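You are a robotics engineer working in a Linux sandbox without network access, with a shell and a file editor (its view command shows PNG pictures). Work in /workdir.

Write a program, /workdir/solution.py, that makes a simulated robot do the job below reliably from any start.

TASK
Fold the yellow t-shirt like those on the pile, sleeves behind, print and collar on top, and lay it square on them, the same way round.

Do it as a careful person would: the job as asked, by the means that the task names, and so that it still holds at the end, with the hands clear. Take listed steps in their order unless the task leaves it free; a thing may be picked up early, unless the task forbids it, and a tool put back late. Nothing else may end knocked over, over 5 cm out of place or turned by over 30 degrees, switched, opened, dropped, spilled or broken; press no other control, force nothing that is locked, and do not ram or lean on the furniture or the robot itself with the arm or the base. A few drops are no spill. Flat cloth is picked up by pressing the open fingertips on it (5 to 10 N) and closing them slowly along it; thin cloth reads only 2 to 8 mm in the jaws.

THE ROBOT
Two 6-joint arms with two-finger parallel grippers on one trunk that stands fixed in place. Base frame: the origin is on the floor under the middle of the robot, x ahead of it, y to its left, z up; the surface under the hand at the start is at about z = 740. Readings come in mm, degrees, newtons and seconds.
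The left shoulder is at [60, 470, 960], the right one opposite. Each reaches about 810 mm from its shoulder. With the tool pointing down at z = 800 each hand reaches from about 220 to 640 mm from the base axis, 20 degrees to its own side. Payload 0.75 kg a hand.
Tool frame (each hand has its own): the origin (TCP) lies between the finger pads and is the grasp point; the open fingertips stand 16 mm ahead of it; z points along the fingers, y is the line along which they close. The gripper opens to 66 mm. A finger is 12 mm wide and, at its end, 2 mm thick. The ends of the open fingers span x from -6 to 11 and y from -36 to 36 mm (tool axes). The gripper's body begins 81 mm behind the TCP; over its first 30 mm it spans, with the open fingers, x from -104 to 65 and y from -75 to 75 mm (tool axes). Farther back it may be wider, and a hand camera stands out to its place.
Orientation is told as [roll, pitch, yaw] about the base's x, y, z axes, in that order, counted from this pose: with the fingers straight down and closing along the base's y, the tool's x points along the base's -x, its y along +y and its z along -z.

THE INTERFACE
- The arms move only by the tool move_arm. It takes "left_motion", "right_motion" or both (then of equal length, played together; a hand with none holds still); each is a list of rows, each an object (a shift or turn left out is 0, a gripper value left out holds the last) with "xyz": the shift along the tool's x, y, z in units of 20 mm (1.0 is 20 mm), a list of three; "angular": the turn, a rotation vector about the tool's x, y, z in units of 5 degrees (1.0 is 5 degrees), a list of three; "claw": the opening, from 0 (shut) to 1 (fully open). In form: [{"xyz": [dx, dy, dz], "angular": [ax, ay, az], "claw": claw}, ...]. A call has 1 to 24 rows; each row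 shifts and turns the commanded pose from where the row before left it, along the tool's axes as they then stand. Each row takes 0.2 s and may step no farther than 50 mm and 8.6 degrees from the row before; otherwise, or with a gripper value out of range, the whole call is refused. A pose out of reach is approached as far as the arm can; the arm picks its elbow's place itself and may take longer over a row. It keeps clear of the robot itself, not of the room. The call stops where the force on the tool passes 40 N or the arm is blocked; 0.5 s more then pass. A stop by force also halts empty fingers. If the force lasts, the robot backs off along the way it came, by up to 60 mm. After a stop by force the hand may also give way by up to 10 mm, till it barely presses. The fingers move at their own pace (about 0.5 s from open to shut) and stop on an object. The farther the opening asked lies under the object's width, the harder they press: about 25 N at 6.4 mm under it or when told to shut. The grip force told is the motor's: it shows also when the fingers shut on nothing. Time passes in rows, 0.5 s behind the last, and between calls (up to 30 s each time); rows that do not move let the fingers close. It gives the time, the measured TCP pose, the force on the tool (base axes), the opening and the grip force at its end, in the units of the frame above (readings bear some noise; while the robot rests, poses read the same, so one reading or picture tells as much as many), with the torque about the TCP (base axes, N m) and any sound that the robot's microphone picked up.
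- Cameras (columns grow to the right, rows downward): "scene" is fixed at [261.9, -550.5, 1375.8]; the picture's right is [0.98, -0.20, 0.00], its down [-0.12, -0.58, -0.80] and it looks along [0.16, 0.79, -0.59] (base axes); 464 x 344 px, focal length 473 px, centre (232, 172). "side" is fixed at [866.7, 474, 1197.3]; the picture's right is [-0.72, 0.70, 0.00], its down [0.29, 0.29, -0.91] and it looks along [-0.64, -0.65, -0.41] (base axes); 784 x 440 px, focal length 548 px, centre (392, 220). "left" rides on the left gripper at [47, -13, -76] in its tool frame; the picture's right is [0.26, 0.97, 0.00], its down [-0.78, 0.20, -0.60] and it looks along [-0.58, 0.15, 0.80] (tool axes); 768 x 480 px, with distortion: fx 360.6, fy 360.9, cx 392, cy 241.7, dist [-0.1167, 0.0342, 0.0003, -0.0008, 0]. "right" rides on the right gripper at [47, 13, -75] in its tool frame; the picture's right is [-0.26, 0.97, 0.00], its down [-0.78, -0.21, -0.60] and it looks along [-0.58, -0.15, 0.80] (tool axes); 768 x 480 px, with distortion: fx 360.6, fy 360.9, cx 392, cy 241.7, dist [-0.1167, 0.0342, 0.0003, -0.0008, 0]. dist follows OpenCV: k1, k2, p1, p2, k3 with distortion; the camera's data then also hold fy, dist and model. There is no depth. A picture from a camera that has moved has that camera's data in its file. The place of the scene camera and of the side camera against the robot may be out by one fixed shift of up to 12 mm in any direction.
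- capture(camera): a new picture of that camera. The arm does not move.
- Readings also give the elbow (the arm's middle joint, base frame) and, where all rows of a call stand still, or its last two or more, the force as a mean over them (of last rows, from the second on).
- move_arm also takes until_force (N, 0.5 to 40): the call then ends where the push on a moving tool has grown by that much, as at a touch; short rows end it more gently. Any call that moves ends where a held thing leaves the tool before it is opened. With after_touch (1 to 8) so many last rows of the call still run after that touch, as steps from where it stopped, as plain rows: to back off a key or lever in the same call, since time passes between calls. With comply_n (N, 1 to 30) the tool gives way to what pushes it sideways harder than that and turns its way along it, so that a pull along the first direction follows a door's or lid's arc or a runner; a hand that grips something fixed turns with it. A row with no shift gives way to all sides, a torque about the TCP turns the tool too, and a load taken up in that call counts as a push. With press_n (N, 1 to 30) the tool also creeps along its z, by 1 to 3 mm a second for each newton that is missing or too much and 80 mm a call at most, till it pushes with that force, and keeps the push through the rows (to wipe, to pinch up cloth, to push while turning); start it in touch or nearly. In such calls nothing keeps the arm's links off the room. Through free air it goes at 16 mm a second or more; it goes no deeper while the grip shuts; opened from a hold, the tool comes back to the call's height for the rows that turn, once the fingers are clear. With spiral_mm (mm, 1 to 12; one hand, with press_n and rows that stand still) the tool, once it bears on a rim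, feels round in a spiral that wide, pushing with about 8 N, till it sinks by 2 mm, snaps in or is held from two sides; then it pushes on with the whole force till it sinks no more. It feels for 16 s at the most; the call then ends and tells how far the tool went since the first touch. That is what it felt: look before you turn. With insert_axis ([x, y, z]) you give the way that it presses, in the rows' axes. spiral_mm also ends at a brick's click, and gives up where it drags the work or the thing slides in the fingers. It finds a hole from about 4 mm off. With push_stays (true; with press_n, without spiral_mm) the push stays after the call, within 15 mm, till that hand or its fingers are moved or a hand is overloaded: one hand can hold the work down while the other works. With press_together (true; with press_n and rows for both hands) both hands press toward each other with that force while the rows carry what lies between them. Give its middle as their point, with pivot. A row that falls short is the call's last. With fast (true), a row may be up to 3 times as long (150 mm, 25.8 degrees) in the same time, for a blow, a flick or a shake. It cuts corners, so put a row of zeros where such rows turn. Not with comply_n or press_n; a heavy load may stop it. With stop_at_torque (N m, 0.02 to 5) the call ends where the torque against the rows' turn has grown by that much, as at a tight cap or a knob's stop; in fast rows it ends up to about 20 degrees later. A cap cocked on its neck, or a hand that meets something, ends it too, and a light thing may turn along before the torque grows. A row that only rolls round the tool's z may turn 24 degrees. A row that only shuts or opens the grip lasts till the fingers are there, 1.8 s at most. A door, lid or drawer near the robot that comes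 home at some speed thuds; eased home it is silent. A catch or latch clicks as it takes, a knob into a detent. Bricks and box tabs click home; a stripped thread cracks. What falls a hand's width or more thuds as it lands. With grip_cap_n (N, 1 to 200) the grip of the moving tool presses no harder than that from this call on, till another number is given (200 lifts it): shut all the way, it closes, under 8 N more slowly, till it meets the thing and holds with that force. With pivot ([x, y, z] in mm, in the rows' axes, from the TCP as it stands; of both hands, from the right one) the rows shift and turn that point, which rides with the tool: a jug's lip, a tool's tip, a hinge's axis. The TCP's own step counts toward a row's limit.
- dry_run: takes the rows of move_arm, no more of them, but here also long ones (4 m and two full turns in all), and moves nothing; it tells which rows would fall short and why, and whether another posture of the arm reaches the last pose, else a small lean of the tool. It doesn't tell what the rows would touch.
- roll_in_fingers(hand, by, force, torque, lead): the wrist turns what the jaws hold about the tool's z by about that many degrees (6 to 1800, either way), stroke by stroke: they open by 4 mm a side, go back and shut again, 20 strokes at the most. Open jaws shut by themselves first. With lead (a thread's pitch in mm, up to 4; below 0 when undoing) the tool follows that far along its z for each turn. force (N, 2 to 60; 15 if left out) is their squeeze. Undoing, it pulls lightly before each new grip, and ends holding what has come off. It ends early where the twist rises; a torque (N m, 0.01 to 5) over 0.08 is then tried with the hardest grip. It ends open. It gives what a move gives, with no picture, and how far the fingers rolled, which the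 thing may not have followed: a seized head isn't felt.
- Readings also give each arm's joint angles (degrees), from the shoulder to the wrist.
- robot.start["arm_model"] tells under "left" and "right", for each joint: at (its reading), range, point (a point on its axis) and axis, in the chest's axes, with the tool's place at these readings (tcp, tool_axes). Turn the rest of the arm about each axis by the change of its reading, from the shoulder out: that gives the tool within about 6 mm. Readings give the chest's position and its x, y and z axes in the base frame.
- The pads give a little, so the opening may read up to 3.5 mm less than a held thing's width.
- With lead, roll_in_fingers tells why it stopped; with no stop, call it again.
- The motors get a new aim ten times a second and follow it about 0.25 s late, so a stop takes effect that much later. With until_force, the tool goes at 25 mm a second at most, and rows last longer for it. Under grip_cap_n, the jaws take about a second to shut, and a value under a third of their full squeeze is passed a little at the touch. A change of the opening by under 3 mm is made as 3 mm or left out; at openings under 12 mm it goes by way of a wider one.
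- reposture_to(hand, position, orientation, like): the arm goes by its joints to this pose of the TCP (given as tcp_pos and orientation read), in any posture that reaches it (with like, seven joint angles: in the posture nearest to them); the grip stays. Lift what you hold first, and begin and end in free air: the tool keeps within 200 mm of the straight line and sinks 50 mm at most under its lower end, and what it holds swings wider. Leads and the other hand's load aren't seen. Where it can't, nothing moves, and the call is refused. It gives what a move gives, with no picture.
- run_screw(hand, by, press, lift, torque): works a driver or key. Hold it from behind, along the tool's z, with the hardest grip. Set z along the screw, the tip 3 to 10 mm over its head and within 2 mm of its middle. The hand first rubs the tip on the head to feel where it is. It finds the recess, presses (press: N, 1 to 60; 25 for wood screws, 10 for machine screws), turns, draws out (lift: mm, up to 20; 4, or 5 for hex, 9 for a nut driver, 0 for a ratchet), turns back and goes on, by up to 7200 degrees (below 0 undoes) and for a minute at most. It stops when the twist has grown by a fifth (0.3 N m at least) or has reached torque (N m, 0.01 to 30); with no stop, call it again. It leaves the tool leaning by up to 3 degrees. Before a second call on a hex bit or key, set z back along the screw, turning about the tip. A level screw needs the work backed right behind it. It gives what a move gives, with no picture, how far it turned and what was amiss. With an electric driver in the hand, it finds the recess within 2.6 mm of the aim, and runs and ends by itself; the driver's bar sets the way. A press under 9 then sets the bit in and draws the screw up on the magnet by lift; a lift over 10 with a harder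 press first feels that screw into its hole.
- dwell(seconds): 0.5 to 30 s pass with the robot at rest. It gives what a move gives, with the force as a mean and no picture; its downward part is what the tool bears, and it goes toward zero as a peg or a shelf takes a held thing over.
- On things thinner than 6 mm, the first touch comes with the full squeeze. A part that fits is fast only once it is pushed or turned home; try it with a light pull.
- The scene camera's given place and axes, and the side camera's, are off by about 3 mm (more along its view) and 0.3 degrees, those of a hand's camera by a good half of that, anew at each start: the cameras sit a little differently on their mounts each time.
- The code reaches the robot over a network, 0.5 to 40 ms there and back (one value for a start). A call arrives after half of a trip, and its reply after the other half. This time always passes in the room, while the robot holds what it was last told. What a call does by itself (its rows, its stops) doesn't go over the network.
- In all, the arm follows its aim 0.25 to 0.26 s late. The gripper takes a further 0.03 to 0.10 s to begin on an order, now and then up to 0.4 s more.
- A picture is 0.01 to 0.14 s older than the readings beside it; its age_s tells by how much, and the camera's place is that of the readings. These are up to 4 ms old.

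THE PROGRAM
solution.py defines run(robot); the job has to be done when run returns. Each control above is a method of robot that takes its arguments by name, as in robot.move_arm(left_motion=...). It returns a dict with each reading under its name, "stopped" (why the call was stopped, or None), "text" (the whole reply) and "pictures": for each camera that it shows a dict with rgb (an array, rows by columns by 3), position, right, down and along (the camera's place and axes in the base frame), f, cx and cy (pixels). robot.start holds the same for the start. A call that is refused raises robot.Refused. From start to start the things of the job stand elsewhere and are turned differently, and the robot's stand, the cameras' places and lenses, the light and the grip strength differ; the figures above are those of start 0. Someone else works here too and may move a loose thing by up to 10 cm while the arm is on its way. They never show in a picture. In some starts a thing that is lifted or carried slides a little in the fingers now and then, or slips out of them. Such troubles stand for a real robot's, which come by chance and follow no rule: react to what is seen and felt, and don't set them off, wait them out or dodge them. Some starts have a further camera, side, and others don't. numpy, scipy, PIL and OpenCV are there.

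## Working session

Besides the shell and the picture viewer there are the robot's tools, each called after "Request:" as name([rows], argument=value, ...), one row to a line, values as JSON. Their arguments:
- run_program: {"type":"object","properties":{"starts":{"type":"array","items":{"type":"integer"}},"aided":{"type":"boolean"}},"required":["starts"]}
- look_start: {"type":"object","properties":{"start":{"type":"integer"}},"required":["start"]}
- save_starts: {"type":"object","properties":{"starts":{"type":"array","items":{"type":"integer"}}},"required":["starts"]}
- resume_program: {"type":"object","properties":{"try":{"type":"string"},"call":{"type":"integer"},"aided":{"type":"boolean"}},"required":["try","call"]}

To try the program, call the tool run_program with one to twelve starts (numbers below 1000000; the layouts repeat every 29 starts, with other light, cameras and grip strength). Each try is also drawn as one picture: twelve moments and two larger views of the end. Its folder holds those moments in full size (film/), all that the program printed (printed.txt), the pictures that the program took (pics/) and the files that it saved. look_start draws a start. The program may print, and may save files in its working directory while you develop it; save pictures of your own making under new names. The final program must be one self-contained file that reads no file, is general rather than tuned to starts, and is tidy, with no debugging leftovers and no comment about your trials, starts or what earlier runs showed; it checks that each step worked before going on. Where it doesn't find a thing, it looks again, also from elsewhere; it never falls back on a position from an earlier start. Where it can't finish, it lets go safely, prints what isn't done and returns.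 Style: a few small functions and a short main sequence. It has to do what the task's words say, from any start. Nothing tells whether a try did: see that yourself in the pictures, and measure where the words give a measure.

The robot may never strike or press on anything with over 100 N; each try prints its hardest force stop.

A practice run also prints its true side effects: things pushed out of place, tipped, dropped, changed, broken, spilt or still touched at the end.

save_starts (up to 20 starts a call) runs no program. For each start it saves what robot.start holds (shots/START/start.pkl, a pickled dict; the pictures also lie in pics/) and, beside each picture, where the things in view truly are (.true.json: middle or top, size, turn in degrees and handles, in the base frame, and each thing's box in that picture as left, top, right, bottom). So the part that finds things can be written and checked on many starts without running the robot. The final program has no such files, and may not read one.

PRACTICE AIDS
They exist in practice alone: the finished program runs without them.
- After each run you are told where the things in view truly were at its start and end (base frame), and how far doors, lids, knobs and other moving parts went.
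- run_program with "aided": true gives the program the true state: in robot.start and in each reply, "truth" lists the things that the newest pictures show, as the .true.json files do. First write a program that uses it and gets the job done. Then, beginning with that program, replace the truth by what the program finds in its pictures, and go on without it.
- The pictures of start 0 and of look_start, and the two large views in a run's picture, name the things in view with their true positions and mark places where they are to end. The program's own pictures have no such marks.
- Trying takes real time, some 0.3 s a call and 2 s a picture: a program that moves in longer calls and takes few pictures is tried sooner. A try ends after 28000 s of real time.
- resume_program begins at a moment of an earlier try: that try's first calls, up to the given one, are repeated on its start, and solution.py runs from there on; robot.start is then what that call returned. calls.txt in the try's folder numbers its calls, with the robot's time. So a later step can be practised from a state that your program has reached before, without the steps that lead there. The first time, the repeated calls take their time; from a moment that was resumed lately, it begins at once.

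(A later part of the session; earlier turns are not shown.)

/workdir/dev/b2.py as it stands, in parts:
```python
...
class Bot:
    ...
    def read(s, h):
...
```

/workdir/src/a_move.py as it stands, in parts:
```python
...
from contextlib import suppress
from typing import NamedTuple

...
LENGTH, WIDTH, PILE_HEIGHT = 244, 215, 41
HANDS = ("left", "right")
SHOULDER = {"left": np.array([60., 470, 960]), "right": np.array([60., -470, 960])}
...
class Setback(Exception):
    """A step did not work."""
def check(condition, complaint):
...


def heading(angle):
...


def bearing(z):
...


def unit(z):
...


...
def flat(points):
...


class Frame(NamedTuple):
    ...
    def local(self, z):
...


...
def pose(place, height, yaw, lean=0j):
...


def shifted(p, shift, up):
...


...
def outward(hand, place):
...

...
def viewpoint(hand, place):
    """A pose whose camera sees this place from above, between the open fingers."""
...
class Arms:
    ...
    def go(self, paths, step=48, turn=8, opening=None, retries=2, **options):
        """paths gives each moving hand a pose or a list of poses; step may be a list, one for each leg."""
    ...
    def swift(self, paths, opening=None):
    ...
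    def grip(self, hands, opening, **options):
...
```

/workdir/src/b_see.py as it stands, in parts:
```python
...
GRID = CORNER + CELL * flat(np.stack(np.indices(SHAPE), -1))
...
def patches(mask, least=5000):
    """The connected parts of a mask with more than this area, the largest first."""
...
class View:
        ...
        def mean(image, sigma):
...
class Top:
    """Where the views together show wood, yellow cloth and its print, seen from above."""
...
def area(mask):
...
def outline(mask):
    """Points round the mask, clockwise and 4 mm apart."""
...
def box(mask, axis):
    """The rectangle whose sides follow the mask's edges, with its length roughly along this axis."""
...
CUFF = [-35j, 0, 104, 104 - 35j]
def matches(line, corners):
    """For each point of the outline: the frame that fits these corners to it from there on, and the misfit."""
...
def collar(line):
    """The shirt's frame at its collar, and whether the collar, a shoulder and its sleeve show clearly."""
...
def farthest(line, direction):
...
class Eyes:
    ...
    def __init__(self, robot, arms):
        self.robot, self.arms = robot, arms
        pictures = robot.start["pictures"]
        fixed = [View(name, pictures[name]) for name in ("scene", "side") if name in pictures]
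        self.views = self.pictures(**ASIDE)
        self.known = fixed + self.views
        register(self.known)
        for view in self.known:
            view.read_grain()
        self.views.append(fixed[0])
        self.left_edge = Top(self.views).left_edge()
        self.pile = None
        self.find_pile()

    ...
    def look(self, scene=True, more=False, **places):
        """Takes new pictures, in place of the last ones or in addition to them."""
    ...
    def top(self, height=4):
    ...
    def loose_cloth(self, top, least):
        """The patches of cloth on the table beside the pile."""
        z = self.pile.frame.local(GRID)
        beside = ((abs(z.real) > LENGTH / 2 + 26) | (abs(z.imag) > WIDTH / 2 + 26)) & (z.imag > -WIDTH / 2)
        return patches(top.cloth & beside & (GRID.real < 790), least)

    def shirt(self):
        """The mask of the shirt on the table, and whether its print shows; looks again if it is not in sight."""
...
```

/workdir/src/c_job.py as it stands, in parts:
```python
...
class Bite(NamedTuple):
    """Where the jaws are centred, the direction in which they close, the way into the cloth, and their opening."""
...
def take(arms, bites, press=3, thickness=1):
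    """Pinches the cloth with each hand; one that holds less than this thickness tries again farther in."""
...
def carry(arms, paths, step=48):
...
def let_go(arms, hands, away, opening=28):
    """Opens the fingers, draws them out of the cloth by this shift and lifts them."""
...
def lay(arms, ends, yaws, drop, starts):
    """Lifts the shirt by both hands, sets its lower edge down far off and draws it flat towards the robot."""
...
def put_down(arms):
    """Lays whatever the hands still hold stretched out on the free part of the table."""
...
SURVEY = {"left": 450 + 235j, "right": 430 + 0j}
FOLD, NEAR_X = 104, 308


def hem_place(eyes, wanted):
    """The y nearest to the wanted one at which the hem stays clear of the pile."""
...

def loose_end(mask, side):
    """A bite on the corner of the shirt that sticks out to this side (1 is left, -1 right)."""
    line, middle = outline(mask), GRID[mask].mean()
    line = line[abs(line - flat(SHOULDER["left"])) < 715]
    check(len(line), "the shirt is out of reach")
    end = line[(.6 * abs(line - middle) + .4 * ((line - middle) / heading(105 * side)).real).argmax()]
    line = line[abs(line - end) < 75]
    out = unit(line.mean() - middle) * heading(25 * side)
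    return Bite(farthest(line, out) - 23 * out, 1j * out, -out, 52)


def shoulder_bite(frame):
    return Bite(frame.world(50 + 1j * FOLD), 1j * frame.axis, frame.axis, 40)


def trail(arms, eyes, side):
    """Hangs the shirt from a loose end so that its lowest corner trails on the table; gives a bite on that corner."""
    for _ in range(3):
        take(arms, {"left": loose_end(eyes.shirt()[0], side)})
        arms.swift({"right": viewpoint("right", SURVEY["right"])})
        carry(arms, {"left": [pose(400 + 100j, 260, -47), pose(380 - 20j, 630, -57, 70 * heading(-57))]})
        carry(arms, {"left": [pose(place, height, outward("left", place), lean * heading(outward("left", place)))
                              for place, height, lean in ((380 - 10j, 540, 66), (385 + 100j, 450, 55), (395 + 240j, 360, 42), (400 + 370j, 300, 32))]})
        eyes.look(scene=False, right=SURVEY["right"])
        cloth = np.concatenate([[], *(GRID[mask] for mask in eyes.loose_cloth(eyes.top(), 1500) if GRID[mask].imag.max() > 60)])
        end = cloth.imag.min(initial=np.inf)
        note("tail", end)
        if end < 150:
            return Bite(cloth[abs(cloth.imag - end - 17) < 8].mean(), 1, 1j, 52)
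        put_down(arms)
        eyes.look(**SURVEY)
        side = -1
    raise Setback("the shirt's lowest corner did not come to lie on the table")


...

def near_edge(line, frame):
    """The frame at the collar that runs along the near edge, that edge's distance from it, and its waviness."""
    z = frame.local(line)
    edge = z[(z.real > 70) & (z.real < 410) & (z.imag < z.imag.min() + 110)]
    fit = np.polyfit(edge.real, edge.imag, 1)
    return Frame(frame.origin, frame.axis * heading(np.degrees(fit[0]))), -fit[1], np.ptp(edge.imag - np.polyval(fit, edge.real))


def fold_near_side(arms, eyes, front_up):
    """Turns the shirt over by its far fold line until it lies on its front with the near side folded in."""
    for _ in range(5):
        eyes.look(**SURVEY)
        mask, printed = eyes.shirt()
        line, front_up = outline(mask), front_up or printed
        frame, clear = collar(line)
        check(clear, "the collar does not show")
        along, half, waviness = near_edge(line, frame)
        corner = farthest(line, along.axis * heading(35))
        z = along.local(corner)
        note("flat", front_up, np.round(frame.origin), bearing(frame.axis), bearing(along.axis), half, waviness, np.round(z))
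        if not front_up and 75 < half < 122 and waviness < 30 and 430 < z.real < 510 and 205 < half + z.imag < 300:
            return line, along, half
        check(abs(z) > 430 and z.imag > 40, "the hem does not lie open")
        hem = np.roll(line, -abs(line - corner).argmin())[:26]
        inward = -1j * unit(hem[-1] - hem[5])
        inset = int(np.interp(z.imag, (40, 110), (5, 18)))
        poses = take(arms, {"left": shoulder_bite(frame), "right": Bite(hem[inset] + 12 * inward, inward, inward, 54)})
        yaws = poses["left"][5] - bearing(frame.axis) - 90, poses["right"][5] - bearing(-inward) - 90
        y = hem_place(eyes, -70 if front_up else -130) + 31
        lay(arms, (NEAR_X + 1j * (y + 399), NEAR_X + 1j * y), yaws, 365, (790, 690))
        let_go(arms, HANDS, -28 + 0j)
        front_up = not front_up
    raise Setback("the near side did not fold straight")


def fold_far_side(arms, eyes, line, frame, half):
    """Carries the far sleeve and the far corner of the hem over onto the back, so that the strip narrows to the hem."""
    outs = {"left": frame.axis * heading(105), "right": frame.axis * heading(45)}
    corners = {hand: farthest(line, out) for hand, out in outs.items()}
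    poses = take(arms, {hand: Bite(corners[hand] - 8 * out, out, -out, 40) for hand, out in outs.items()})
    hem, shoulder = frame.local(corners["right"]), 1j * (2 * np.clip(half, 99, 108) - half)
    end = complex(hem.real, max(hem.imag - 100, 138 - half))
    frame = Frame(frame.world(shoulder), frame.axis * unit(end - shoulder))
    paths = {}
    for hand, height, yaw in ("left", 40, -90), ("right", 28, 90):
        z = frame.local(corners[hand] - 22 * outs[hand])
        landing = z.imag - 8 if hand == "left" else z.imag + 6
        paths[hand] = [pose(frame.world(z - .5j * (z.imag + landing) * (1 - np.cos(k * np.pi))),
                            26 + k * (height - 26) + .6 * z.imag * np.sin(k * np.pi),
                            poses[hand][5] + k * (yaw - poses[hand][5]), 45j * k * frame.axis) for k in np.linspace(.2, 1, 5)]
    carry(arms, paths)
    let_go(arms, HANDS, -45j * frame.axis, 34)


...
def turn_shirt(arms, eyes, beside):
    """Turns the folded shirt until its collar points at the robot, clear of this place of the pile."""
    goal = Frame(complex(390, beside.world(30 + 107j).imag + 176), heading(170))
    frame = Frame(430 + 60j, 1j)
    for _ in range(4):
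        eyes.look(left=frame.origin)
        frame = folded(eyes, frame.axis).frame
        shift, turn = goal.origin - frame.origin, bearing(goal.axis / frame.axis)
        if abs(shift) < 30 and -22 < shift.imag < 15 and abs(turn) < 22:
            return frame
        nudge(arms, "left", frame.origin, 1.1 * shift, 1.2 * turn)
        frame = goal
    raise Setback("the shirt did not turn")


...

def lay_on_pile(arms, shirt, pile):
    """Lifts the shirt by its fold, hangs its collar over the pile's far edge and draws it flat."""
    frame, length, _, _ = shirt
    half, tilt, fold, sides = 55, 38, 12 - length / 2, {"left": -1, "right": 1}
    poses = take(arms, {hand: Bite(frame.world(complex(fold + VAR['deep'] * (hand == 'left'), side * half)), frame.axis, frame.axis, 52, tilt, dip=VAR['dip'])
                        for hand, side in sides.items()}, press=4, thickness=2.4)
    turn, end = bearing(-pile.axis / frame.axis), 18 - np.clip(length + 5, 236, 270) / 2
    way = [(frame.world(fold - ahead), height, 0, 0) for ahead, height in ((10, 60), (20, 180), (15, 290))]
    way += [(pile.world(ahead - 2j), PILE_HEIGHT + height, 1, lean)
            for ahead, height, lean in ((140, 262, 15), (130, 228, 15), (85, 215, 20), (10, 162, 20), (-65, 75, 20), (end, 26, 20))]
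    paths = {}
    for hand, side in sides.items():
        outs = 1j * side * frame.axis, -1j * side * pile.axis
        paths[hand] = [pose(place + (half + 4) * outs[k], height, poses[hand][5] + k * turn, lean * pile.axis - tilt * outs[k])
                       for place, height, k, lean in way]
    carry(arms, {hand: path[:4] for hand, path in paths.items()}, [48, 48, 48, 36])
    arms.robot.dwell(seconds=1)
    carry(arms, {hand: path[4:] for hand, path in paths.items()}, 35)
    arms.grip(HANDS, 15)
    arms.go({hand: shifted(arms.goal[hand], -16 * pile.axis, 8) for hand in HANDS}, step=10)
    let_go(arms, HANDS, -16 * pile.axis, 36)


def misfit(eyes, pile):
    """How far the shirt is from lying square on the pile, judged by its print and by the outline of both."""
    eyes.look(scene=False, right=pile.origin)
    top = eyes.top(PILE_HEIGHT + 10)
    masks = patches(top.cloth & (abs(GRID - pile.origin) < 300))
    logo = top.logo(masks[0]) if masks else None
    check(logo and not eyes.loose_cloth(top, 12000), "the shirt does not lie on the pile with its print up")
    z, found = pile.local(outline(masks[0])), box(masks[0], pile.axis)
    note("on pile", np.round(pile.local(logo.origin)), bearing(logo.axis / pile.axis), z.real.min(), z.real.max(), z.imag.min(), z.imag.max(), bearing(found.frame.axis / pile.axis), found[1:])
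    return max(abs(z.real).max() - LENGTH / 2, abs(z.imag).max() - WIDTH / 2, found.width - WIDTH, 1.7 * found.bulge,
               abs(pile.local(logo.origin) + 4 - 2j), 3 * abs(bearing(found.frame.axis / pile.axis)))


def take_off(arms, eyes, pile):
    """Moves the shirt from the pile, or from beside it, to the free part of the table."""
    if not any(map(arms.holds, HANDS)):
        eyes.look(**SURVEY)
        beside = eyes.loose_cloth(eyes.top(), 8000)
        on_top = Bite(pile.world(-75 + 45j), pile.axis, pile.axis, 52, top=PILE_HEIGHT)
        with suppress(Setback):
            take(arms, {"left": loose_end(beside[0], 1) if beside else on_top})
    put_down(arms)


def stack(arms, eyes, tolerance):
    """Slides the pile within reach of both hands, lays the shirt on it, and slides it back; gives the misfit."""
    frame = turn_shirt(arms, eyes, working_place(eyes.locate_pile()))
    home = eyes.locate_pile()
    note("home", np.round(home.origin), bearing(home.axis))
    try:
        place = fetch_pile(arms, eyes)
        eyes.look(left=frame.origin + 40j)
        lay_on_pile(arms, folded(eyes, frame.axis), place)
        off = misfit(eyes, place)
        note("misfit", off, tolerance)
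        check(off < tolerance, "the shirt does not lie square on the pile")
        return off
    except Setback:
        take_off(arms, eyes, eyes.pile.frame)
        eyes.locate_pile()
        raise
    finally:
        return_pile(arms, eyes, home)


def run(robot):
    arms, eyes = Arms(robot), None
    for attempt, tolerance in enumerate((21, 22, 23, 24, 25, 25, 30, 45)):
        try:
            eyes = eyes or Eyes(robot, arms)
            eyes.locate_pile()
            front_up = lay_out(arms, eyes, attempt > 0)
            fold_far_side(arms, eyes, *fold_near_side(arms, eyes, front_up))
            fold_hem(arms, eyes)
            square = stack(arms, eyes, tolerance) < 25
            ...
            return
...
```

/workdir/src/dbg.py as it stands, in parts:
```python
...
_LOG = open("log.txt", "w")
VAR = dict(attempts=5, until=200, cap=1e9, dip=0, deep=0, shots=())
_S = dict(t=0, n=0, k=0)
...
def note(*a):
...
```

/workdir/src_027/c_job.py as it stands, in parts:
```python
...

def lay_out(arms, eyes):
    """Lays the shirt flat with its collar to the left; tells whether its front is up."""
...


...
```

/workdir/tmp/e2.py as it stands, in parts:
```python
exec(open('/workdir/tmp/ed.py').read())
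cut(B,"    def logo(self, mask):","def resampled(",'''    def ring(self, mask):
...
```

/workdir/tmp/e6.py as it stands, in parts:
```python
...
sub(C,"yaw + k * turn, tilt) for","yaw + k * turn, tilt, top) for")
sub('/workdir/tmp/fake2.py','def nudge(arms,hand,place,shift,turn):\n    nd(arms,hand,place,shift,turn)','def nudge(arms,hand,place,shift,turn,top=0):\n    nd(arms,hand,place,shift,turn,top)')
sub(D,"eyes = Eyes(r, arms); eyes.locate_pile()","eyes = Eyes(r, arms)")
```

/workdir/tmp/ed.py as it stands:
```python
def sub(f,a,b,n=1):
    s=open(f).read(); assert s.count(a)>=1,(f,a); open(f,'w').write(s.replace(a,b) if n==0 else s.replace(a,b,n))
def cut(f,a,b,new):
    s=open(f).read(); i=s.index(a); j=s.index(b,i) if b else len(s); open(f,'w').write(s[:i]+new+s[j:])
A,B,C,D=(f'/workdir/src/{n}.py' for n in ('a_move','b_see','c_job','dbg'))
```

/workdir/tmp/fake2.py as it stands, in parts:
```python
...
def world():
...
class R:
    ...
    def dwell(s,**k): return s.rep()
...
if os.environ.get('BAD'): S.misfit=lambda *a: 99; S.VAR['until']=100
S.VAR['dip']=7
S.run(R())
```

View /workdir/tmp/a.png

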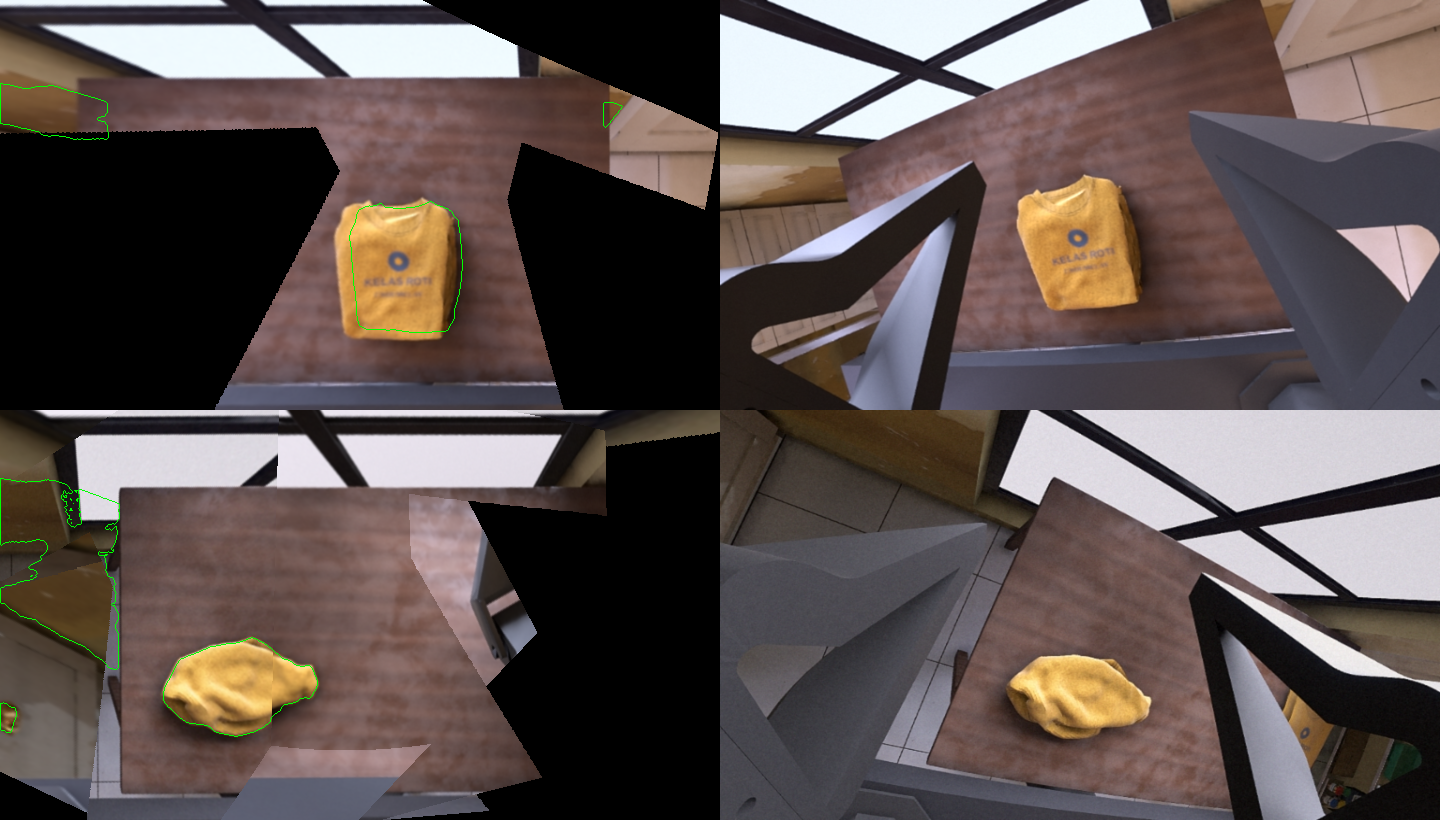

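```bash
cd /workdir; cat > tmp/e3.py <<'EOF'
exec(open('/workdir/tmp/ed.py').read())
sub(B,"        return patches(top.cloth & beside & (GRID.real < 790), least)","        return [mask for mask in patches(top.cloth & beside & (GRID.real < 790), least) if GRID[mask].imag.mean() < self.left_edge - 20]")
sub(B,"        self.pile = None\n","        note('left edge', self.left_edge)\n        self.pile = None\n")
# bites for spreading
cut(C,"def loose_end(mask, side):","def shoulder_bite(",'''def within_reach(places):
    return abs(places - flat(SHOULDER["left"])) < 715


def loose_end(mask, way):
    """A bite on the corner of the shirt that sticks out this way."""
    line, middle = outline(mask), GRID[mask].mean()
    line = line[within_reach(line)]
    check(len(line), "the shirt is out of reach")
    end = line[(.6 * abs(line - middle) + .4 * ((line - middle) / heading(way)).real).argmax()]
    line = line[abs(line - end) < 75]
    out = unit(line.mean() - middle) * heading(25 * np.sign(way))
    return Bite(farthest(line, out) - 23 * out, 1j * out, -out, 52)


def cuff(mask):
    """A bite on the end of a sleeve that lies open, or None."""
    origins, axes, misfits = matches(outline(mask), CUFF)
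    places = origins + axes * (52 - 20j)
    i = np.where(within_reach(places), misfits, np.inf).argmin()
    note("cuff", misfits[i], np.round(places[i]), area(mask))
    if misfits[i] < 6.3 and area(mask) > 65000:
        return Bite(places[i], axes[i], -1j * axes[i], 52)


def end_to_hang_by(eyes, ways):
    """A bite on a sleeve's end if one shows, else on a corner in the next of these ways."""
    eyes.look(**SURVEY)
    mask = eyes.shirt()[0]
    return cuff(mask) or loose_end(mask, next(ways))


''')
cut(C,"def trail(arms, eyes, side):","def near_edge(line, frame):",'''def trail(arms, eyes, bite):
    """Hangs the shirt from this bite so that its lowest corner trails on the table; gives a bite on that corner."""
    for _ in range(3):
        take(arms, {"left": bite})
        arms.swift({"right": viewpoint("right", SURVEY["right"])})
        carry(arms, {"left": [pose(400 + 100j, 260, -47), pose(380 - 20j, 630, -57, 70 * heading(-57))]})
        carry(arms, {"left": [pose(place, height, outward("left", place), lean * heading(outward("left", place)))
                              for place, height, lean in ((380 - 10j, 540, 66), (385 + 100j, 450, 55), (395 + 240j, 360, 42), (400 + 370j, 300, 32))]})
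        eyes.look(scene=False, right=SURVEY["right"])
        cloth = np.concatenate([[], *(GRID[mask] for mask in eyes.loose_cloth(eyes.top(), 1500) if GRID[mask].imag.max() > 60)])
        note("tail", cloth.imag.min(initial=np.inf))
        if cloth.imag.min(initial=np.inf) < 150:
            end = farthest(cloth, heading(-82))
            tip = cloth[(abs(cloth.imag - end.imag - 17) < 8) & (abs(cloth.real - end.real) < 55)]
            return Bite(tip.mean() if len(tip) else end + 17j, 1, 1j, 52)
        put_down(arms)
        bite = end_to_hang_by(eyes, iter([RIGHT]))
    raise Setback("the shirt's lowest corner did not come to lie on the table")


def spread(arms, eyes, bite):
    """Lays the shirt out between this bite and the corner opposite to it, which stays held."""
    bite = trail(arms, eyes, bite)
    take(arms, {"right": bite})
    y, span = hem_place(eyes, -170), np.clip(534 - .8 * bite.place.imag, 440, 530)
    lay(arms, (NEAR_X + 1j * (y + span), NEAR_X + 1j * y), (-90, 90), 300, (660, 660))
    let_go(arms, ["left"], 0j, 66)
    return y


def lay_out(arms, eyes):
    """Lays the shirt flat with its collar to the left; tells whether its front is up."""
    ways = cycle((RIGHT, RIGHT, FAR))
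    for _ in range(8):
        eyes.look(left=480 + 1j * (spread(arms, eyes, end_to_hang_by(eyes, ways)) + 290))
        mask, printed = eyes.shirt()
        frame, clear = collar(outline(mask))
        note("diagonal", clear, printed, bearing(frame.axis), area(mask))
        if clear and abs(bearing(frame.axis * heading(120))) < 50 and area(mask) > 85000:
            yaw = take(arms, {"left": shoulder_bite(frame)})["left"][5] - bearing(frame.axis) - 90
            y = hem_place(eyes, -70 if printed else -130)
            lay(arms, (NEAR_X + 20 + 1j * (y + 410), NEAR_X + 1j * y), (yaw, 90), 400, (780, 690))
            let_go(arms, HANDS, -28 + 0j)
            return not printed
        let_go(arms, ["right"], 0j)
    raise Setback("the collar did not come to lie open")


''')
sub(A,"from typing import","from itertools import cycle\nfrom typing import")
sub(C,"FOLD, NEAR_X = 104, 308\n","FOLD, NEAR_X = 106, 308\nLEFT, FAR, RIGHT = 105, 0, -105\n")
sub(C,"loose_end(beside[0], 1)","loose_end(beside[0], LEFT)")
sub(C,"lay_out(arms, eyes, attempt > 0)","lay_out(arms, eyes)")
sub(C,"    for attempt, tolerance in enumerate((21, 22, 23, 24, 25, 25, 30, 45)):","    for tolerance in 22, 23, 24, 25, 25, 25, 30, 45:")
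sub(C,"    for _ in range(5):\n        eyes.look(**SURVEY)\n        mask, printed","    for turns in range(6):\n        eyes.look(**SURVEY)\n        mask, printed")
sub(C,"if not front_up and 75 <","if turns and not front_up and 75 <")
# wider strip
sub(C,"1j * (2 * np.clip(half, 99, 108) - half)","1j * min(222 - half, 124)")
sub(C,"max(hem.imag - 100, 138 - half)","max(hem.imag - 88, 152 - half)")
# turning
sub(C,"complex(390, beside.world(30 + 107j).imag + 176)","complex(390, min(beside.world(30 + 107j).imag + 176, 138))")
sub(C,"1.1 * shift, 1.2 * turn","1.05 * shift, 1.12 * turn")
sub(C,"if abs(shift) < 30 and -22 < shift.imag < 15 and abs(turn) < 22:","if abs(shift) < 32 and shift.imag < 15 and abs(turn) < 22 and abs(frame.world(-110 + 55j) - flat(SHOULDER[\"right\"])) < 712:")
cut(C,"def lay_on_pile(arms, shirt, pile):","def take_off(",'''def lay_on_pile(arms, shirt, pile):
    """Lifts the shirt by its fold, hangs its collar over the pile's far edge and draws it flat."""
    frame, length, _, _ = shirt
    half, tilt, fold, sides = 58, 38, 12 - length / 2, {"left": -1, "right": 1}
    poses = take(arms, {hand: Bite(frame.world(complex(fold, side * half)), frame.axis, frame.axis, 52, tilt, dip=6)
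                        for hand, side in sides.items()}, press=4, thickness=2.4)
    turn = bearing(-pile.axis / frame.axis)

    def over_pile(hand, ahead, height, lean):
        out = -1j * sides[hand] * pile.axis
        return pose(pile.world(ahead) + (half + 4) * out, PILE_HEIGHT + height, poses[hand][5] + turn, lean * pile.axis - tilt * out)

    lift = {hand: [pose(frame.world(complex(fold - ahead, side * (half + 4))), height, poses[hand][5], -1j * tilt * side * frame.axis)
                   for ahead, height in ((10, 60), (20, 180), (15, 290))] + [over_pile(hand, 140, 262, 15)] for hand, side in sides.items()}
    carry(arms, lift, [48, 48, 48, 36])
    arms.robot.dwell(seconds=1)
    # The thicker a bite is, the more cloth unfolds behind the fingers when they open.
    gathered = {hand: np.clip(arms.reply[hand + "_gripper_width"], 3, 8.5) - 5.5 for hand in HANDS}
    draw = {}
    for hand in HANDS:
        extra = 4.5 * (gathered[hand] + np.mean([*gathered.values()]))
        way = (130, 228 - extra / 2, 15), (85, 215 - extra / 2, 20), (10 + extra / 2, 162 - extra / 2, 20), (extra - 62, 75, 20)
        draw[hand] = [over_pile(hand, *point) for point in (*way, (extra - 100 + .4 * np.clip(length - 236, -15, 25), 26, 20))]
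    carry(arms, draw, 35)
    arms.grip(HANDS, 15)
    arms.go({hand: shifted(arms.goal[hand], -16 * pile.axis, 8) for hand in HANDS}, step=10)
    let_go(arms, HANDS, -16 * pile.axis, 36)


def misfit(eyes, pile):
    """How far the shirt is from lying square on the pile, judged from both sides by its print and its outline."""
    eyes.look(scene=False, left=pile.origin, right=pile.origin)
    tops = [Top([view], PILE_HEIGHT + 15, eyes.left_edge) for view in eyes.views]
    cloth = np.any([top.cloth for top in tops], 0) & np.all([top.cloth | ~top.seen for top in tops], 0)
    masks = patches(cloth & (abs(GRID - pile.origin) < 300))
    rings = [pile.local(ring) for top in tops for mask in masks[:1] for ring in [top.ring(mask)] if ring]
    check(rings and not eyes.loose_cloth(eyes.top(PILE_HEIGHT), 12000), "the shirt does not lie on the pile with its print up")
    z, found, ring = pile.local(outline(masks[0])), box(masks[0], pile.axis), np.mean(rings)
    note("on pile", np.round(ring), np.round(rings[0] - rings[-1]), z.real.min(), z.real.max(), z.imag.min(), z.imag.max(), bearing(found.frame.axis / pile.axis), found[1:])
    return max(abs(z.real).max() - LENGTH / 2, abs(z.imag).max() - WIDTH / 2, found.width - WIDTH, 1.8 * found.bulge,
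               .85 * abs(ring.real - 6), abs(ring.imag), 3 * abs(bearing(found.frame.axis / pile.axis)))


def smooth(arms, pile, near, top):
    """Strokes the cloth by the fold towards the robot."""
    paths = {}
    for hand, side in ("left", 1), ("right", -1):
        lean = -38j * side * pile.axis
        paths[hand] = [pose(pile.world(complex(near + ahead, 52 * side)), PILE_HEIGHT + top + height, bearing(-1j * side * pile.axis), lean + 15 * pile.axis)
                       for ahead, height in ((52, 110), (52, 50), (48, 16), (5, 16), (-15, 40), (-15, 110))]
    arms.swift({hand: path[0] for hand, path in paths.items()}, dict.fromkeys(HANDS, 14))
    arms.go({hand: path[1:] for hand, path in paths.items()}, step=[30, 12, 10, 20, 40])


''')
sub(C,'''        note("misfit", off, tolerance)
''','''        note("misfit", off, tolerance)
        if VAR['smooth']: smooth(arms, place, -122, VAR['smooth']); note("smoothed", misfit(eyes, place))
''')
sub(D,"dip=0, deep=0,","smooth=0,")
sub('/workdir/tmp/fake2.py',"S.VAR['dip']=7","S.VAR['smooth']=12")
EOF
python3 tmp/e3.py; python3 tmp/build.py "*:until=400"; python3 tmp/fake2.py 24 583-320j 12; grep -A12 'CRASH' tmp/f/log.txt; grep '!!\|SETB\|misfit\|cuff\|on pile' tmp/f/log.txt | head -20; awk '/STEP lay_on_pile/{f=1} f{print}' tmp/f/log.txt | cut -c1-110 | head -40
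```

```text
The shirt lies folded on the pile.
4s #9 cuff 3.3 (534+76j) 109604.0
140s #108   !! pile right [463.   47.4 766.    6.3  37.9  71.6] 782.2
140s #108   !! pile right [463.   47.4 755.4   6.3  37.9  71.6] 771.6
142s #109   !! pile right [463.   47.4 755.4   6.3  37.9  71.6] 771.6
153s #117 STEP misfit
155s #120 LOOK 15 misfit fix [[-0.01, 0.01, -0.0, 0.15, 0.08, -0.17], [0.02, 0.05, 0.0, -0.2, 0.57, 0.35]]
155s #120 on pile (-3+4j) (5+16j) -107.7 110.4 -94.3 89.8 0.7 (216.3 180.5 1.8)
155s #120 misfit 7.5 22
160s #122 STEP misfit
162s #125 LOOK 16 misfit fix [[-0.01, 0.01, -0.0, 0.15, 0.08, -0.17], [0.02, 0.05, 0.0, -0.2, 0.57, 0.35]]
162s #125 on pile (-3+4j) (5+16j) -107.7 110.4 -94.3 89.8 0.7 (216.3 180.5 1.8)
137s #106 STEP lay_on_pile
140s #107   . left 9 [ 503.  169.  849.  -18.  -34. -108.] err [-0.  0. -0.] F 0 w 52.0
140s #107   . right 9 [463.  47. 849.   6.  38.  72.] err [-0. -0. -0.] F 0 w 52.0
140s #108   . left 2 [ 503.  169.  787.  -18.  -34. -108.] err [-0.  0. -0.] F 0 w 52.0
140s #108   . right 2 [463.  47. 787.   6.  38.  72.] err [-0. -0. -0.] F 0 w 52.0
140s #108   !! pile right [463.   47.4 766.    6.3  37.9  71.6] 782.2
140s #108   !! pile right [463.   47.4 755.4   6.3  37.9  71.6] 771.6
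142s #109   . left 3 [ 503.  169.  755.  -18.  -34. -108.] err [-0.  0. -0.] F 0 w 52.0
142s #109   . right 3 [463.  47. 755.   6.  38.  72.] err [-0. -0. -0.] F 0 w 52.0
142s #109   !! pile right [463.   47.4 755.4   6.3  37.9  71.6] 771.6
143s #110   . left 1 [ 503.  169.  755.  -18.  -34. -108.] err [-0.  0. -0.] F 0 w 4
143s #110   . right 1 [463.  47. 755.   6.  38.  72.] err [-0. -0. -0.] F 0 w 4
147s #111   . left 15 [ 604.  -29. 1043.   41.  -44.  -72.] err [-0.  0. -0.] F 0 w 4
147s #111   . right 15 [ 642. -147. 1043.   20.   43.  108.] err [-0. -0. -0.] F 0 w 4
150s #113   . left 12 [ 357. -108.  807.   31.  -30.  -72.] err [-0.  0. -0.] F 0 w 4
150s #113   . right 12 [ 395. -226.  807.    7.   41.  108.] err [-0. -0.  0.] F 0 w 4
150s #114   . left 1 [ 357. -108.  807.   31.  -30.  -72.] err [-0.  0. -0.] F 0 w 15.0
150s #114   . right 1 [ 395. -226.  807.    7.   41.  108.] err [-0. -0.  0.] F 0 w 15.0
151s #115   . left 2 [ 342. -113.  815.   31.  -30.  -72.] err [-0.  0. -0.] F 0 w 15.0
151s #115   . right 2 [ 380. -231.  815.    7.   41.  108.] err [-0. -0.  0.] F 0 w 15.0
152s #116   . left 1 [ 342. -113.  815.   31.  -30.  -72.] err [-0.  0. -0.] F 0 w 36.0
152s #116   . right 1 [ 380. -231.  815.    7.   41.  108.] err [-0. -0.  0.] F 0 w 36.0
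153s #117   . left 4 [ 327. -118.  910.   31.  -30.  -72.] err [-0.  0. -0.] F 0 w 36.0
153s #117   . right 4 [ 365. -236.  910.    7.   42.  108.] err [-0. -0.  0.] F 0 w 36.0
153s #117 STEP misfit
155s #118   . left 7 [ 560.   84. 1270.   53.  -41. -198.] err [ 0. -0. -0.] F 0 w 66.0
155s #118   . right 7 [ 560. -346. 1270.   41.   10.  174.] err [0. 0. 0.] F 0 w 66.0
155s #120 LOOK 15 misfit fix [[-0.01, 0.01, -0.0, 0.15, 0.08, -0.17], [0.02, 0.05, 0.0, -0.2, 0.57, 0.35]]
155s #120 on pile (-3+4j) (5+16j) -107.7 110.4 -94.3 89.8 0.7 (216.3 180.5 1.8)
155s #120 misfit 7.5 22
157s #121   . left 7 [ 407. -103.  903.   26.  -32.  -72.] err [-0.  0. -0.] F 0 w 14.0
157s #121   . right 7 [ 439. -202.  903.    3.   41.  108.] err [-0. -0.  0.] F 0 w 14.0
160s #122   . left 15 [ 344. -123.  903.   26.  -32.  -72.] err [-0.  0. -0.] F 0 w 14.0
160s #122   . right 15 [ 375. -222.  903.    3.   41.  108.] err [-0. -0.  0.] F 0 w 14.0
160s #122 STEP misfit
162s #123   . left 7 [ 560.   84. 1270.   53.  -41. -198.] err [ 0. -0. -0.] F 0 w 66.0
162s #123   . right 7 [ 560. -346. 1270.   41.   10.  174.] err [0. 0. 0.] F 0 w 66.0
162s #125 LOOK 16 misfit fix [[-0.01, 0.01, -0.0, 0.15, 0.08, -0.17], [0.02, 0.05, 0.0, -0.2, 0.57, 0.35]]
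162s #125 on pile (-3+4j) (5+16j) -107.7 110.4 -94.3 89.8 0.7 (216.3 180.5 1.8)
162s #125 smoothed 7.5
```

```bash
cd /workdir; python3 tmp/build.py "*:until=380,smooth=8" "*:until=380,smooth=15"
```

```text
(no output)
```

Request:
run_program(starts=[29,30,34,35,36,37,38,39,40,41,47,77])

```text
start 29: the program ran to its end; ended at 470 s after 264 calls; force stops 0; side effects: tee is still touched; picture: runs/056_start29/film.png
truly, at the start (base frame, mm): yellow t-shirt middle [474.0, 209.0, 777.0], its own corners (two of the hem, then the upper outer ends) [[443.0, 243.0, 741.0], [484.0, 215.0, 742.0], [469.0, 103.0, 741.0], [457.0, 170.0, 741.0]], the middle of its top edge [473.0, 175.0, 801.0], 16% lying open
truly, at the end (base frame, mm): yellow t-shirt middle [379.0, 52.0, 751.0], its own corners (two of the hem, then the upper outer ends) [[319.0, 287.0, 749.0], [364.0, 234.0, 747.0], [302.0, -149.0, 750.0], [587.0, 77.0, 745.0]], the middle of its top edge [420.0, -148.0, 762.0], 48% lying open; folded yellow t-shirt middle [560.0, -466.0, 750.0], turned -73.0 degrees; folded yellow t-shirt middle [553.0, -474.0, 771.0], turned -72.0 degrees
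Setback: the shirt does not lie square on the pile

start 30: the program ran to its end; ended at 627 s after 373 calls; force stops 0; side effects: tee is still touched; picture: runs/056_start30/film.png
truly, at the start (base frame, mm): yellow t-shirt middle [458.0, 349.0, 777.0], its own corners (two of the hem, then the upper outer ends) [[438.0, 392.0, 741.0], [469.0, 352.0, 742.0], [420.0, 250.0, 741.0], [429.0, 317.0, 741.0]], the middle of its top edge [446.0, 318.0, 801.0], 16% lying open; folded yellow t-shirt middle [492.0, -262.0, 771.0], turned -58.0 degrees; folded yellow t-shirt middle [497.0, -253.0, 750.0], turned -61.0 degrees
truly, at the end (base frame, mm): yellow t-shirt middle [408.0, 214.0, 747.0], its own corners (two of the hem, then the upper outer ends) [[525.0, 183.0, 748.0], [323.0, -80.0, 767.0], [608.0, 100.0, 741.0], [293.0, 442.0, 779.0]], the middle of its top edge [514.0, 365.0, 742.0], 62% lying open; folded yellow t-shirt middle [495.0, -239.0, 771.0], turned -70.0 degrees; folded yellow t-shirt middle [502.0, -235.0, 750.0], turned -69.0 degrees
Setback: the shirt does not lie square on the pile
Setback: the shirt does not lie square on the pile

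start 34: the program ran to its end; ended at 198 s after 118 calls; force stops 0; side effects: none; picture: runs/056_start34/film.png
truly, at the start (base frame, mm): yellow t-shirt middle [359.0, 240.0, 777.0], its own corners (two of the hem, then the upper outer ends) [[345.0, 285.0, 741.0], [370.0, 241.0, 742.0], [308.0, 147.0, 741.0], [326.0, 212.0, 741.0]], the middle of its top edge [343.0, 211.0, 801.0], 16% lying open; folded yellow t-shirt middle [460.0, -322.0, 771.0], turned -79.0 degrees; folded yellow t-shirt middle [471.0, -310.0, 750.0], turned -82.0 degrees
truly, at the end (base frame, mm): yellow t-shirt middle [425.0, -319.0, 792.0], its own corners (two of the hem, then the upper outer ends) [[557.0, -232.0, 800.0], [552.0, -363.0, 794.0], [465.0, -289.0, 795.0], [458.0, -362.0, 791.0]], the middle of its top edge [535.0, -322.0, 791.0], 29% lying open
The shirt lies folded on the pile.

start 35: the program ran to its end; ended at 197 s after 118 calls; force stops 0; side effects: none; picture: runs/056_start35/film.png
truly, at the start (base frame, mm): yellow t-shirt middle [409.0, 224.0, 777.0], its own corners (two of the hem, then the upper outer ends) [[385.0, 264.0, 741.0], [420.0, 228.0, 742.0], [381.0, 122.0, 741.0], [384.0, 190.0, 741.0]], the middle of its top edge [400.0, 192.0, 801.0], 16% lying open; folded yellow t-shirt middle [537.0, -403.0, 771.0], turned -74.0 degrees; folded yellow t-shirt middle [547.0, -390.0, 750.0], turned -77.0 degrees
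truly, at the end (base frame, mm): yellow t-shirt middle [537.0, -389.0, 793.0], its own corners (two of the hem, then the upper outer ends) [[634.0, -304.0, 786.0], [657.0, -436.0, 782.0], [578.0, -329.0, 798.0], [589.0, -416.0, 788.0]], the middle of its top edge [653.0, -362.0, 781.0], 28% lying open
The shirt lies folded on the pile.

start 36: the program ran to its end; ended at 203 s after 118 calls; force stops 0; side effects: none; picture: runs/056_start36/film.png
truly, at the start (base frame, mm): yellow t-shirt middle [391.0, 174.0, 777.0], its own corners (two of the hem, then the upper outer ends) [[371.0, 217.0, 741.0], [402.0, 177.0, 742.0], [353.0, 75.0, 741.0], [362.0, 142.0, 741.0]], the middle of its top edge [379.0, 143.0, 801.0], 16% lying open; folded yellow t-shirt middle [430.0, -416.0, 771.0], turned -102.0 degrees; folded yellow t-shirt middle [440.0, -419.0, 750.0], turned -105.0 degrees
truly, at the end (base frame, mm): yellow t-shirt middle [420.0, -405.0, 792.0], its own corners (two of the hem, then the upper outer ends) [[560.0, -399.0, 785.0], [527.0, -492.0, 789.0], [479.0, -386.0, 797.0], [448.0, -459.0, 791.0]], the middle of its top edge [515.0, -459.0, 793.0], 29% lying open
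The shirt lies folded on the pile.

start 37: the program ran to its end; ended at 190 s after 118 calls; force stops 0; side effects: none; picture: runs/056_start37/film.png
truly, at the start (base frame, mm): yellow t-shirt middle [380.0, 260.0, 777.0], its own corners (two of the hem, then the upper outer ends) [[355.0, 300.0, 741.0], [390.0, 264.0, 742.0], [354.0, 157.0, 741.0], [355.0, 225.0, 741.0]], the middle of its top edge [372.0, 227.0, 801.0], 16% lying open; folded yellow t-shirt middle [411.0, -285.0, 771.0], turned -88.0 degrees; folded yellow t-shirt middle [420.0, -280.0, 750.0], turned -90.0 degrees
truly, at the end (base frame, mm): yellow t-shirt middle [395.0, -267.0, 794.0], its own corners (two of the hem, then the upper outer ends) [[539.0, -213.0, 788.0], [502.0, -349.0, 793.0], [440.0, -211.0, 795.0], [440.0, -309.0, 786.0]], the middle of its top edge [500.0, -288.0, 792.0], 28% lying open
The shirt lies folded on the pile.

start 38: the program ran to its end; ended at 210 s after 122 calls; force stops 0; side effects: none; picture: runs/056_start38/film.png
truly, at the start (base frame, mm): yellow t-shirt middle [440.0, 194.0, 777.0], its own corners (two of the hem, then the upper outer ends) [[429.0, 239.0, 741.0], [452.0, 194.0, 742.0], [385.0, 104.0, 741.0], [406.0, 168.0, 741.0]], the middle of its top edge [423.0, 165.0, 801.0], 16% lying open
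truly, at the end (base frame, mm): yellow t-shirt middle [483.0, -412.0, 794.0], its own corners (two of the hem, then the upper outer ends) [[647.0, -352.0, 780.0], [549.0, -508.0, 784.0], [531.0, -383.0, 801.0], [542.0, -437.0, 789.0]], the middle of its top edge [576.0, -463.0, 786.0], 28% lying open
The shirt lies folded on the pile.

start 39: the program ran to its end; ended at 461 s after 292 calls; force stops 3, the hardest at 40 N; side effects: tee is still touched; picture: runs/056_start39/film.png
truly, at the start (base frame, mm): yellow t-shirt middle [444.0, 265.0, 777.0], its own corners (two of the hem, then the upper outer ends) [[427.0, 309.0, 741.0], [455.0, 268.0, 742.0], [401.0, 169.0, 741.0], [414.0, 236.0, 741.0]], the middle of its top edge [431.0, 235.0, 801.0], 16% lying open; folded yellow t-shirt middle [405.0, -290.0, 771.0], turned -98.0 degrees; folded yellow t-shirt middle [415.0, -295.0, 750.0], turned -101.0 degrees
truly, at the end (base frame, mm): yellow t-shirt middle [411.0, 121.0, 747.0], its own corners (two of the hem, then the upper outer ends) [[622.0, 292.0, 752.0], [586.0, -26.0, 742.0], [310.0, -119.0, 750.0], [354.0, 361.0, 748.0]], the middle of its top edge [437.0, 110.0, 746.0], 66% lying open; folded yellow t-shirt middle [411.0, -274.0, 771.0], turned -97.0 degrees; folded yellow t-shirt middle [418.0, -286.0, 750.0], turned -100.0 degrees
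Setback: the pile did not come within reach
Setback: the collar does not show
Setback: the hem does not lie open

start 40: the program ran to its end; ended at 479 s after 291 calls; force stops 0; side effects: tee is still touched; picture: runs/056_start40/film.png
truly, at the start (base frame, mm): yellow t-shirt middle [463.0, 129.0, 777.0], its own corners (two of the hem, then the upper outer ends) [[454.0, 175.0, 741.0], [474.0, 129.0, 742.0], [403.0, 41.0, 741.0], [428.0, 105.0, 741.0]], the middle of its top edge [444.0, 101.0, 801.0], 16% lying open; folded yellow t-shirt middle [473.0, -419.0, 771.0], turned -104.0 degrees; folded yellow t-shirt middle [483.0, -421.0, 750.0], turned -107.0 degrees
truly, at the end (base frame, mm): yellow t-shirt middle [421.0, 72.0, 746.0], its own corners (two of the hem, then the upper outer ends) [[623.0, 264.0, 742.0], [597.0, -58.0, 742.0], [334.0, -194.0, 741.0], [352.0, 288.0, 741.0]], the middle of its top edge [428.0, 72.0, 742.0], 68% lying open; folded yellow t-shirt middle [452.0, -411.0, 771.0], turned -116.0 degrees; folded yellow t-shirt middle [466.0, -406.0, 750.0], turned -113.0 degrees
Setback: the shirt does not lie square on the pile
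Setback: the collar does not show
Setback: the collar does not show

start 41: the program ran to its end; ended at 218 s after 130 calls; force stops 0; side effects: none; picture: runs/056_start41/film.png
truly, at the start (base frame, mm): yellow t-shirt middle [344.0, 160.0, 777.0], its own corners (two of the hem, then the upper outer ends) [[314.0, 195.0, 741.0], [354.0, 166.0, 742.0], [336.0, 54.0, 741.0], [326.0, 122.0, 741.0]], the middle of its top edge [342.0, 127.0, 801.0], 16% lying open; folded yellow t-shirt middle [402.0, -358.0, 771.0], turned -99.0 degrees; folded yellow t-shirt middle [411.0, -362.0, 750.0], turned -102.0 degrees
truly, at the end (base frame, mm): yellow t-shirt middle [391.0, -347.0, 792.0], its own corners (two of the hem, then the upper outer ends) [[540.0, -315.0, 787.0], [480.0, -476.0, 786.0], [442.0, -304.0, 798.0], [425.0, -394.0, 792.0]], the middle of its top edge [498.0, -378.0, 789.0], 29% lying open
The shirt lies folded on the pile.

start 47: the program ran to its end; ended at 229 s after 133 calls; force stops 1, the hardest at 40 N; side effects: none; picture: runs/056_start47/film.png
truly, at the start (base frame, mm): yellow t-shirt middle [478.0, 199.0, 777.0], its own corners (two of the hem, then the upper outer ends) [[461.0, 243.0, 741.0], [489.0, 202.0, 742.0], [435.0, 103.0, 741.0], [448.0, 169.0, 741.0]], the middle of its top edge [465.0, 169.0, 801.0], 16% lying open
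truly, at the end (base frame, mm): yellow t-shirt middle [425.0, -438.0, 793.0], its own corners (two of the hem, then the upper outer ends) [[563.0, -434.0, 788.0], [485.0, -541.0, 789.0], [493.0, -435.0, 807.0], [451.0, -485.0, 793.0]], the middle of its top edge [517.0, -511.0, 783.0], 28% lying open
The shirt lies folded on the pile.

start 77: the program ran to its end; ended at 200 s after 118 calls; force stops 0; side effects: none; picture: runs/056_start77/film.png
truly, at the start (base frame, mm): yellow t-shirt middle [471.0, 334.0, 777.0], its own corners (two of the hem, then the upper outer ends) [[444.0, 373.0, 741.0], [482.0, 339.0, 742.0], [451.0, 230.0, 741.0], [449.0, 298.0, 741.0]], the middle of its top edge [465.0, 301.0, 801.0], 16% lying open; folded yellow t-shirt middle [583.0, -320.0, 771.0], turned -78.0 degrees; folded yellow t-shirt middle [594.0, -307.0, 750.0], turned -81.0 degrees
truly, at the end (base frame, mm): yellow t-shirt middle [564.0, -304.0, 793.0], its own corners (two of the hem, then the upper outer ends) [[682.0, -193.0, 790.0], [698.0, -356.0, 791.0], [601.0, -261.0, 793.0], [606.0, -329.0, 787.0]], the middle of its top edge [677.0, -295.0, 789.0], 29% lying open
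The shirt lies folded on the pile.
```

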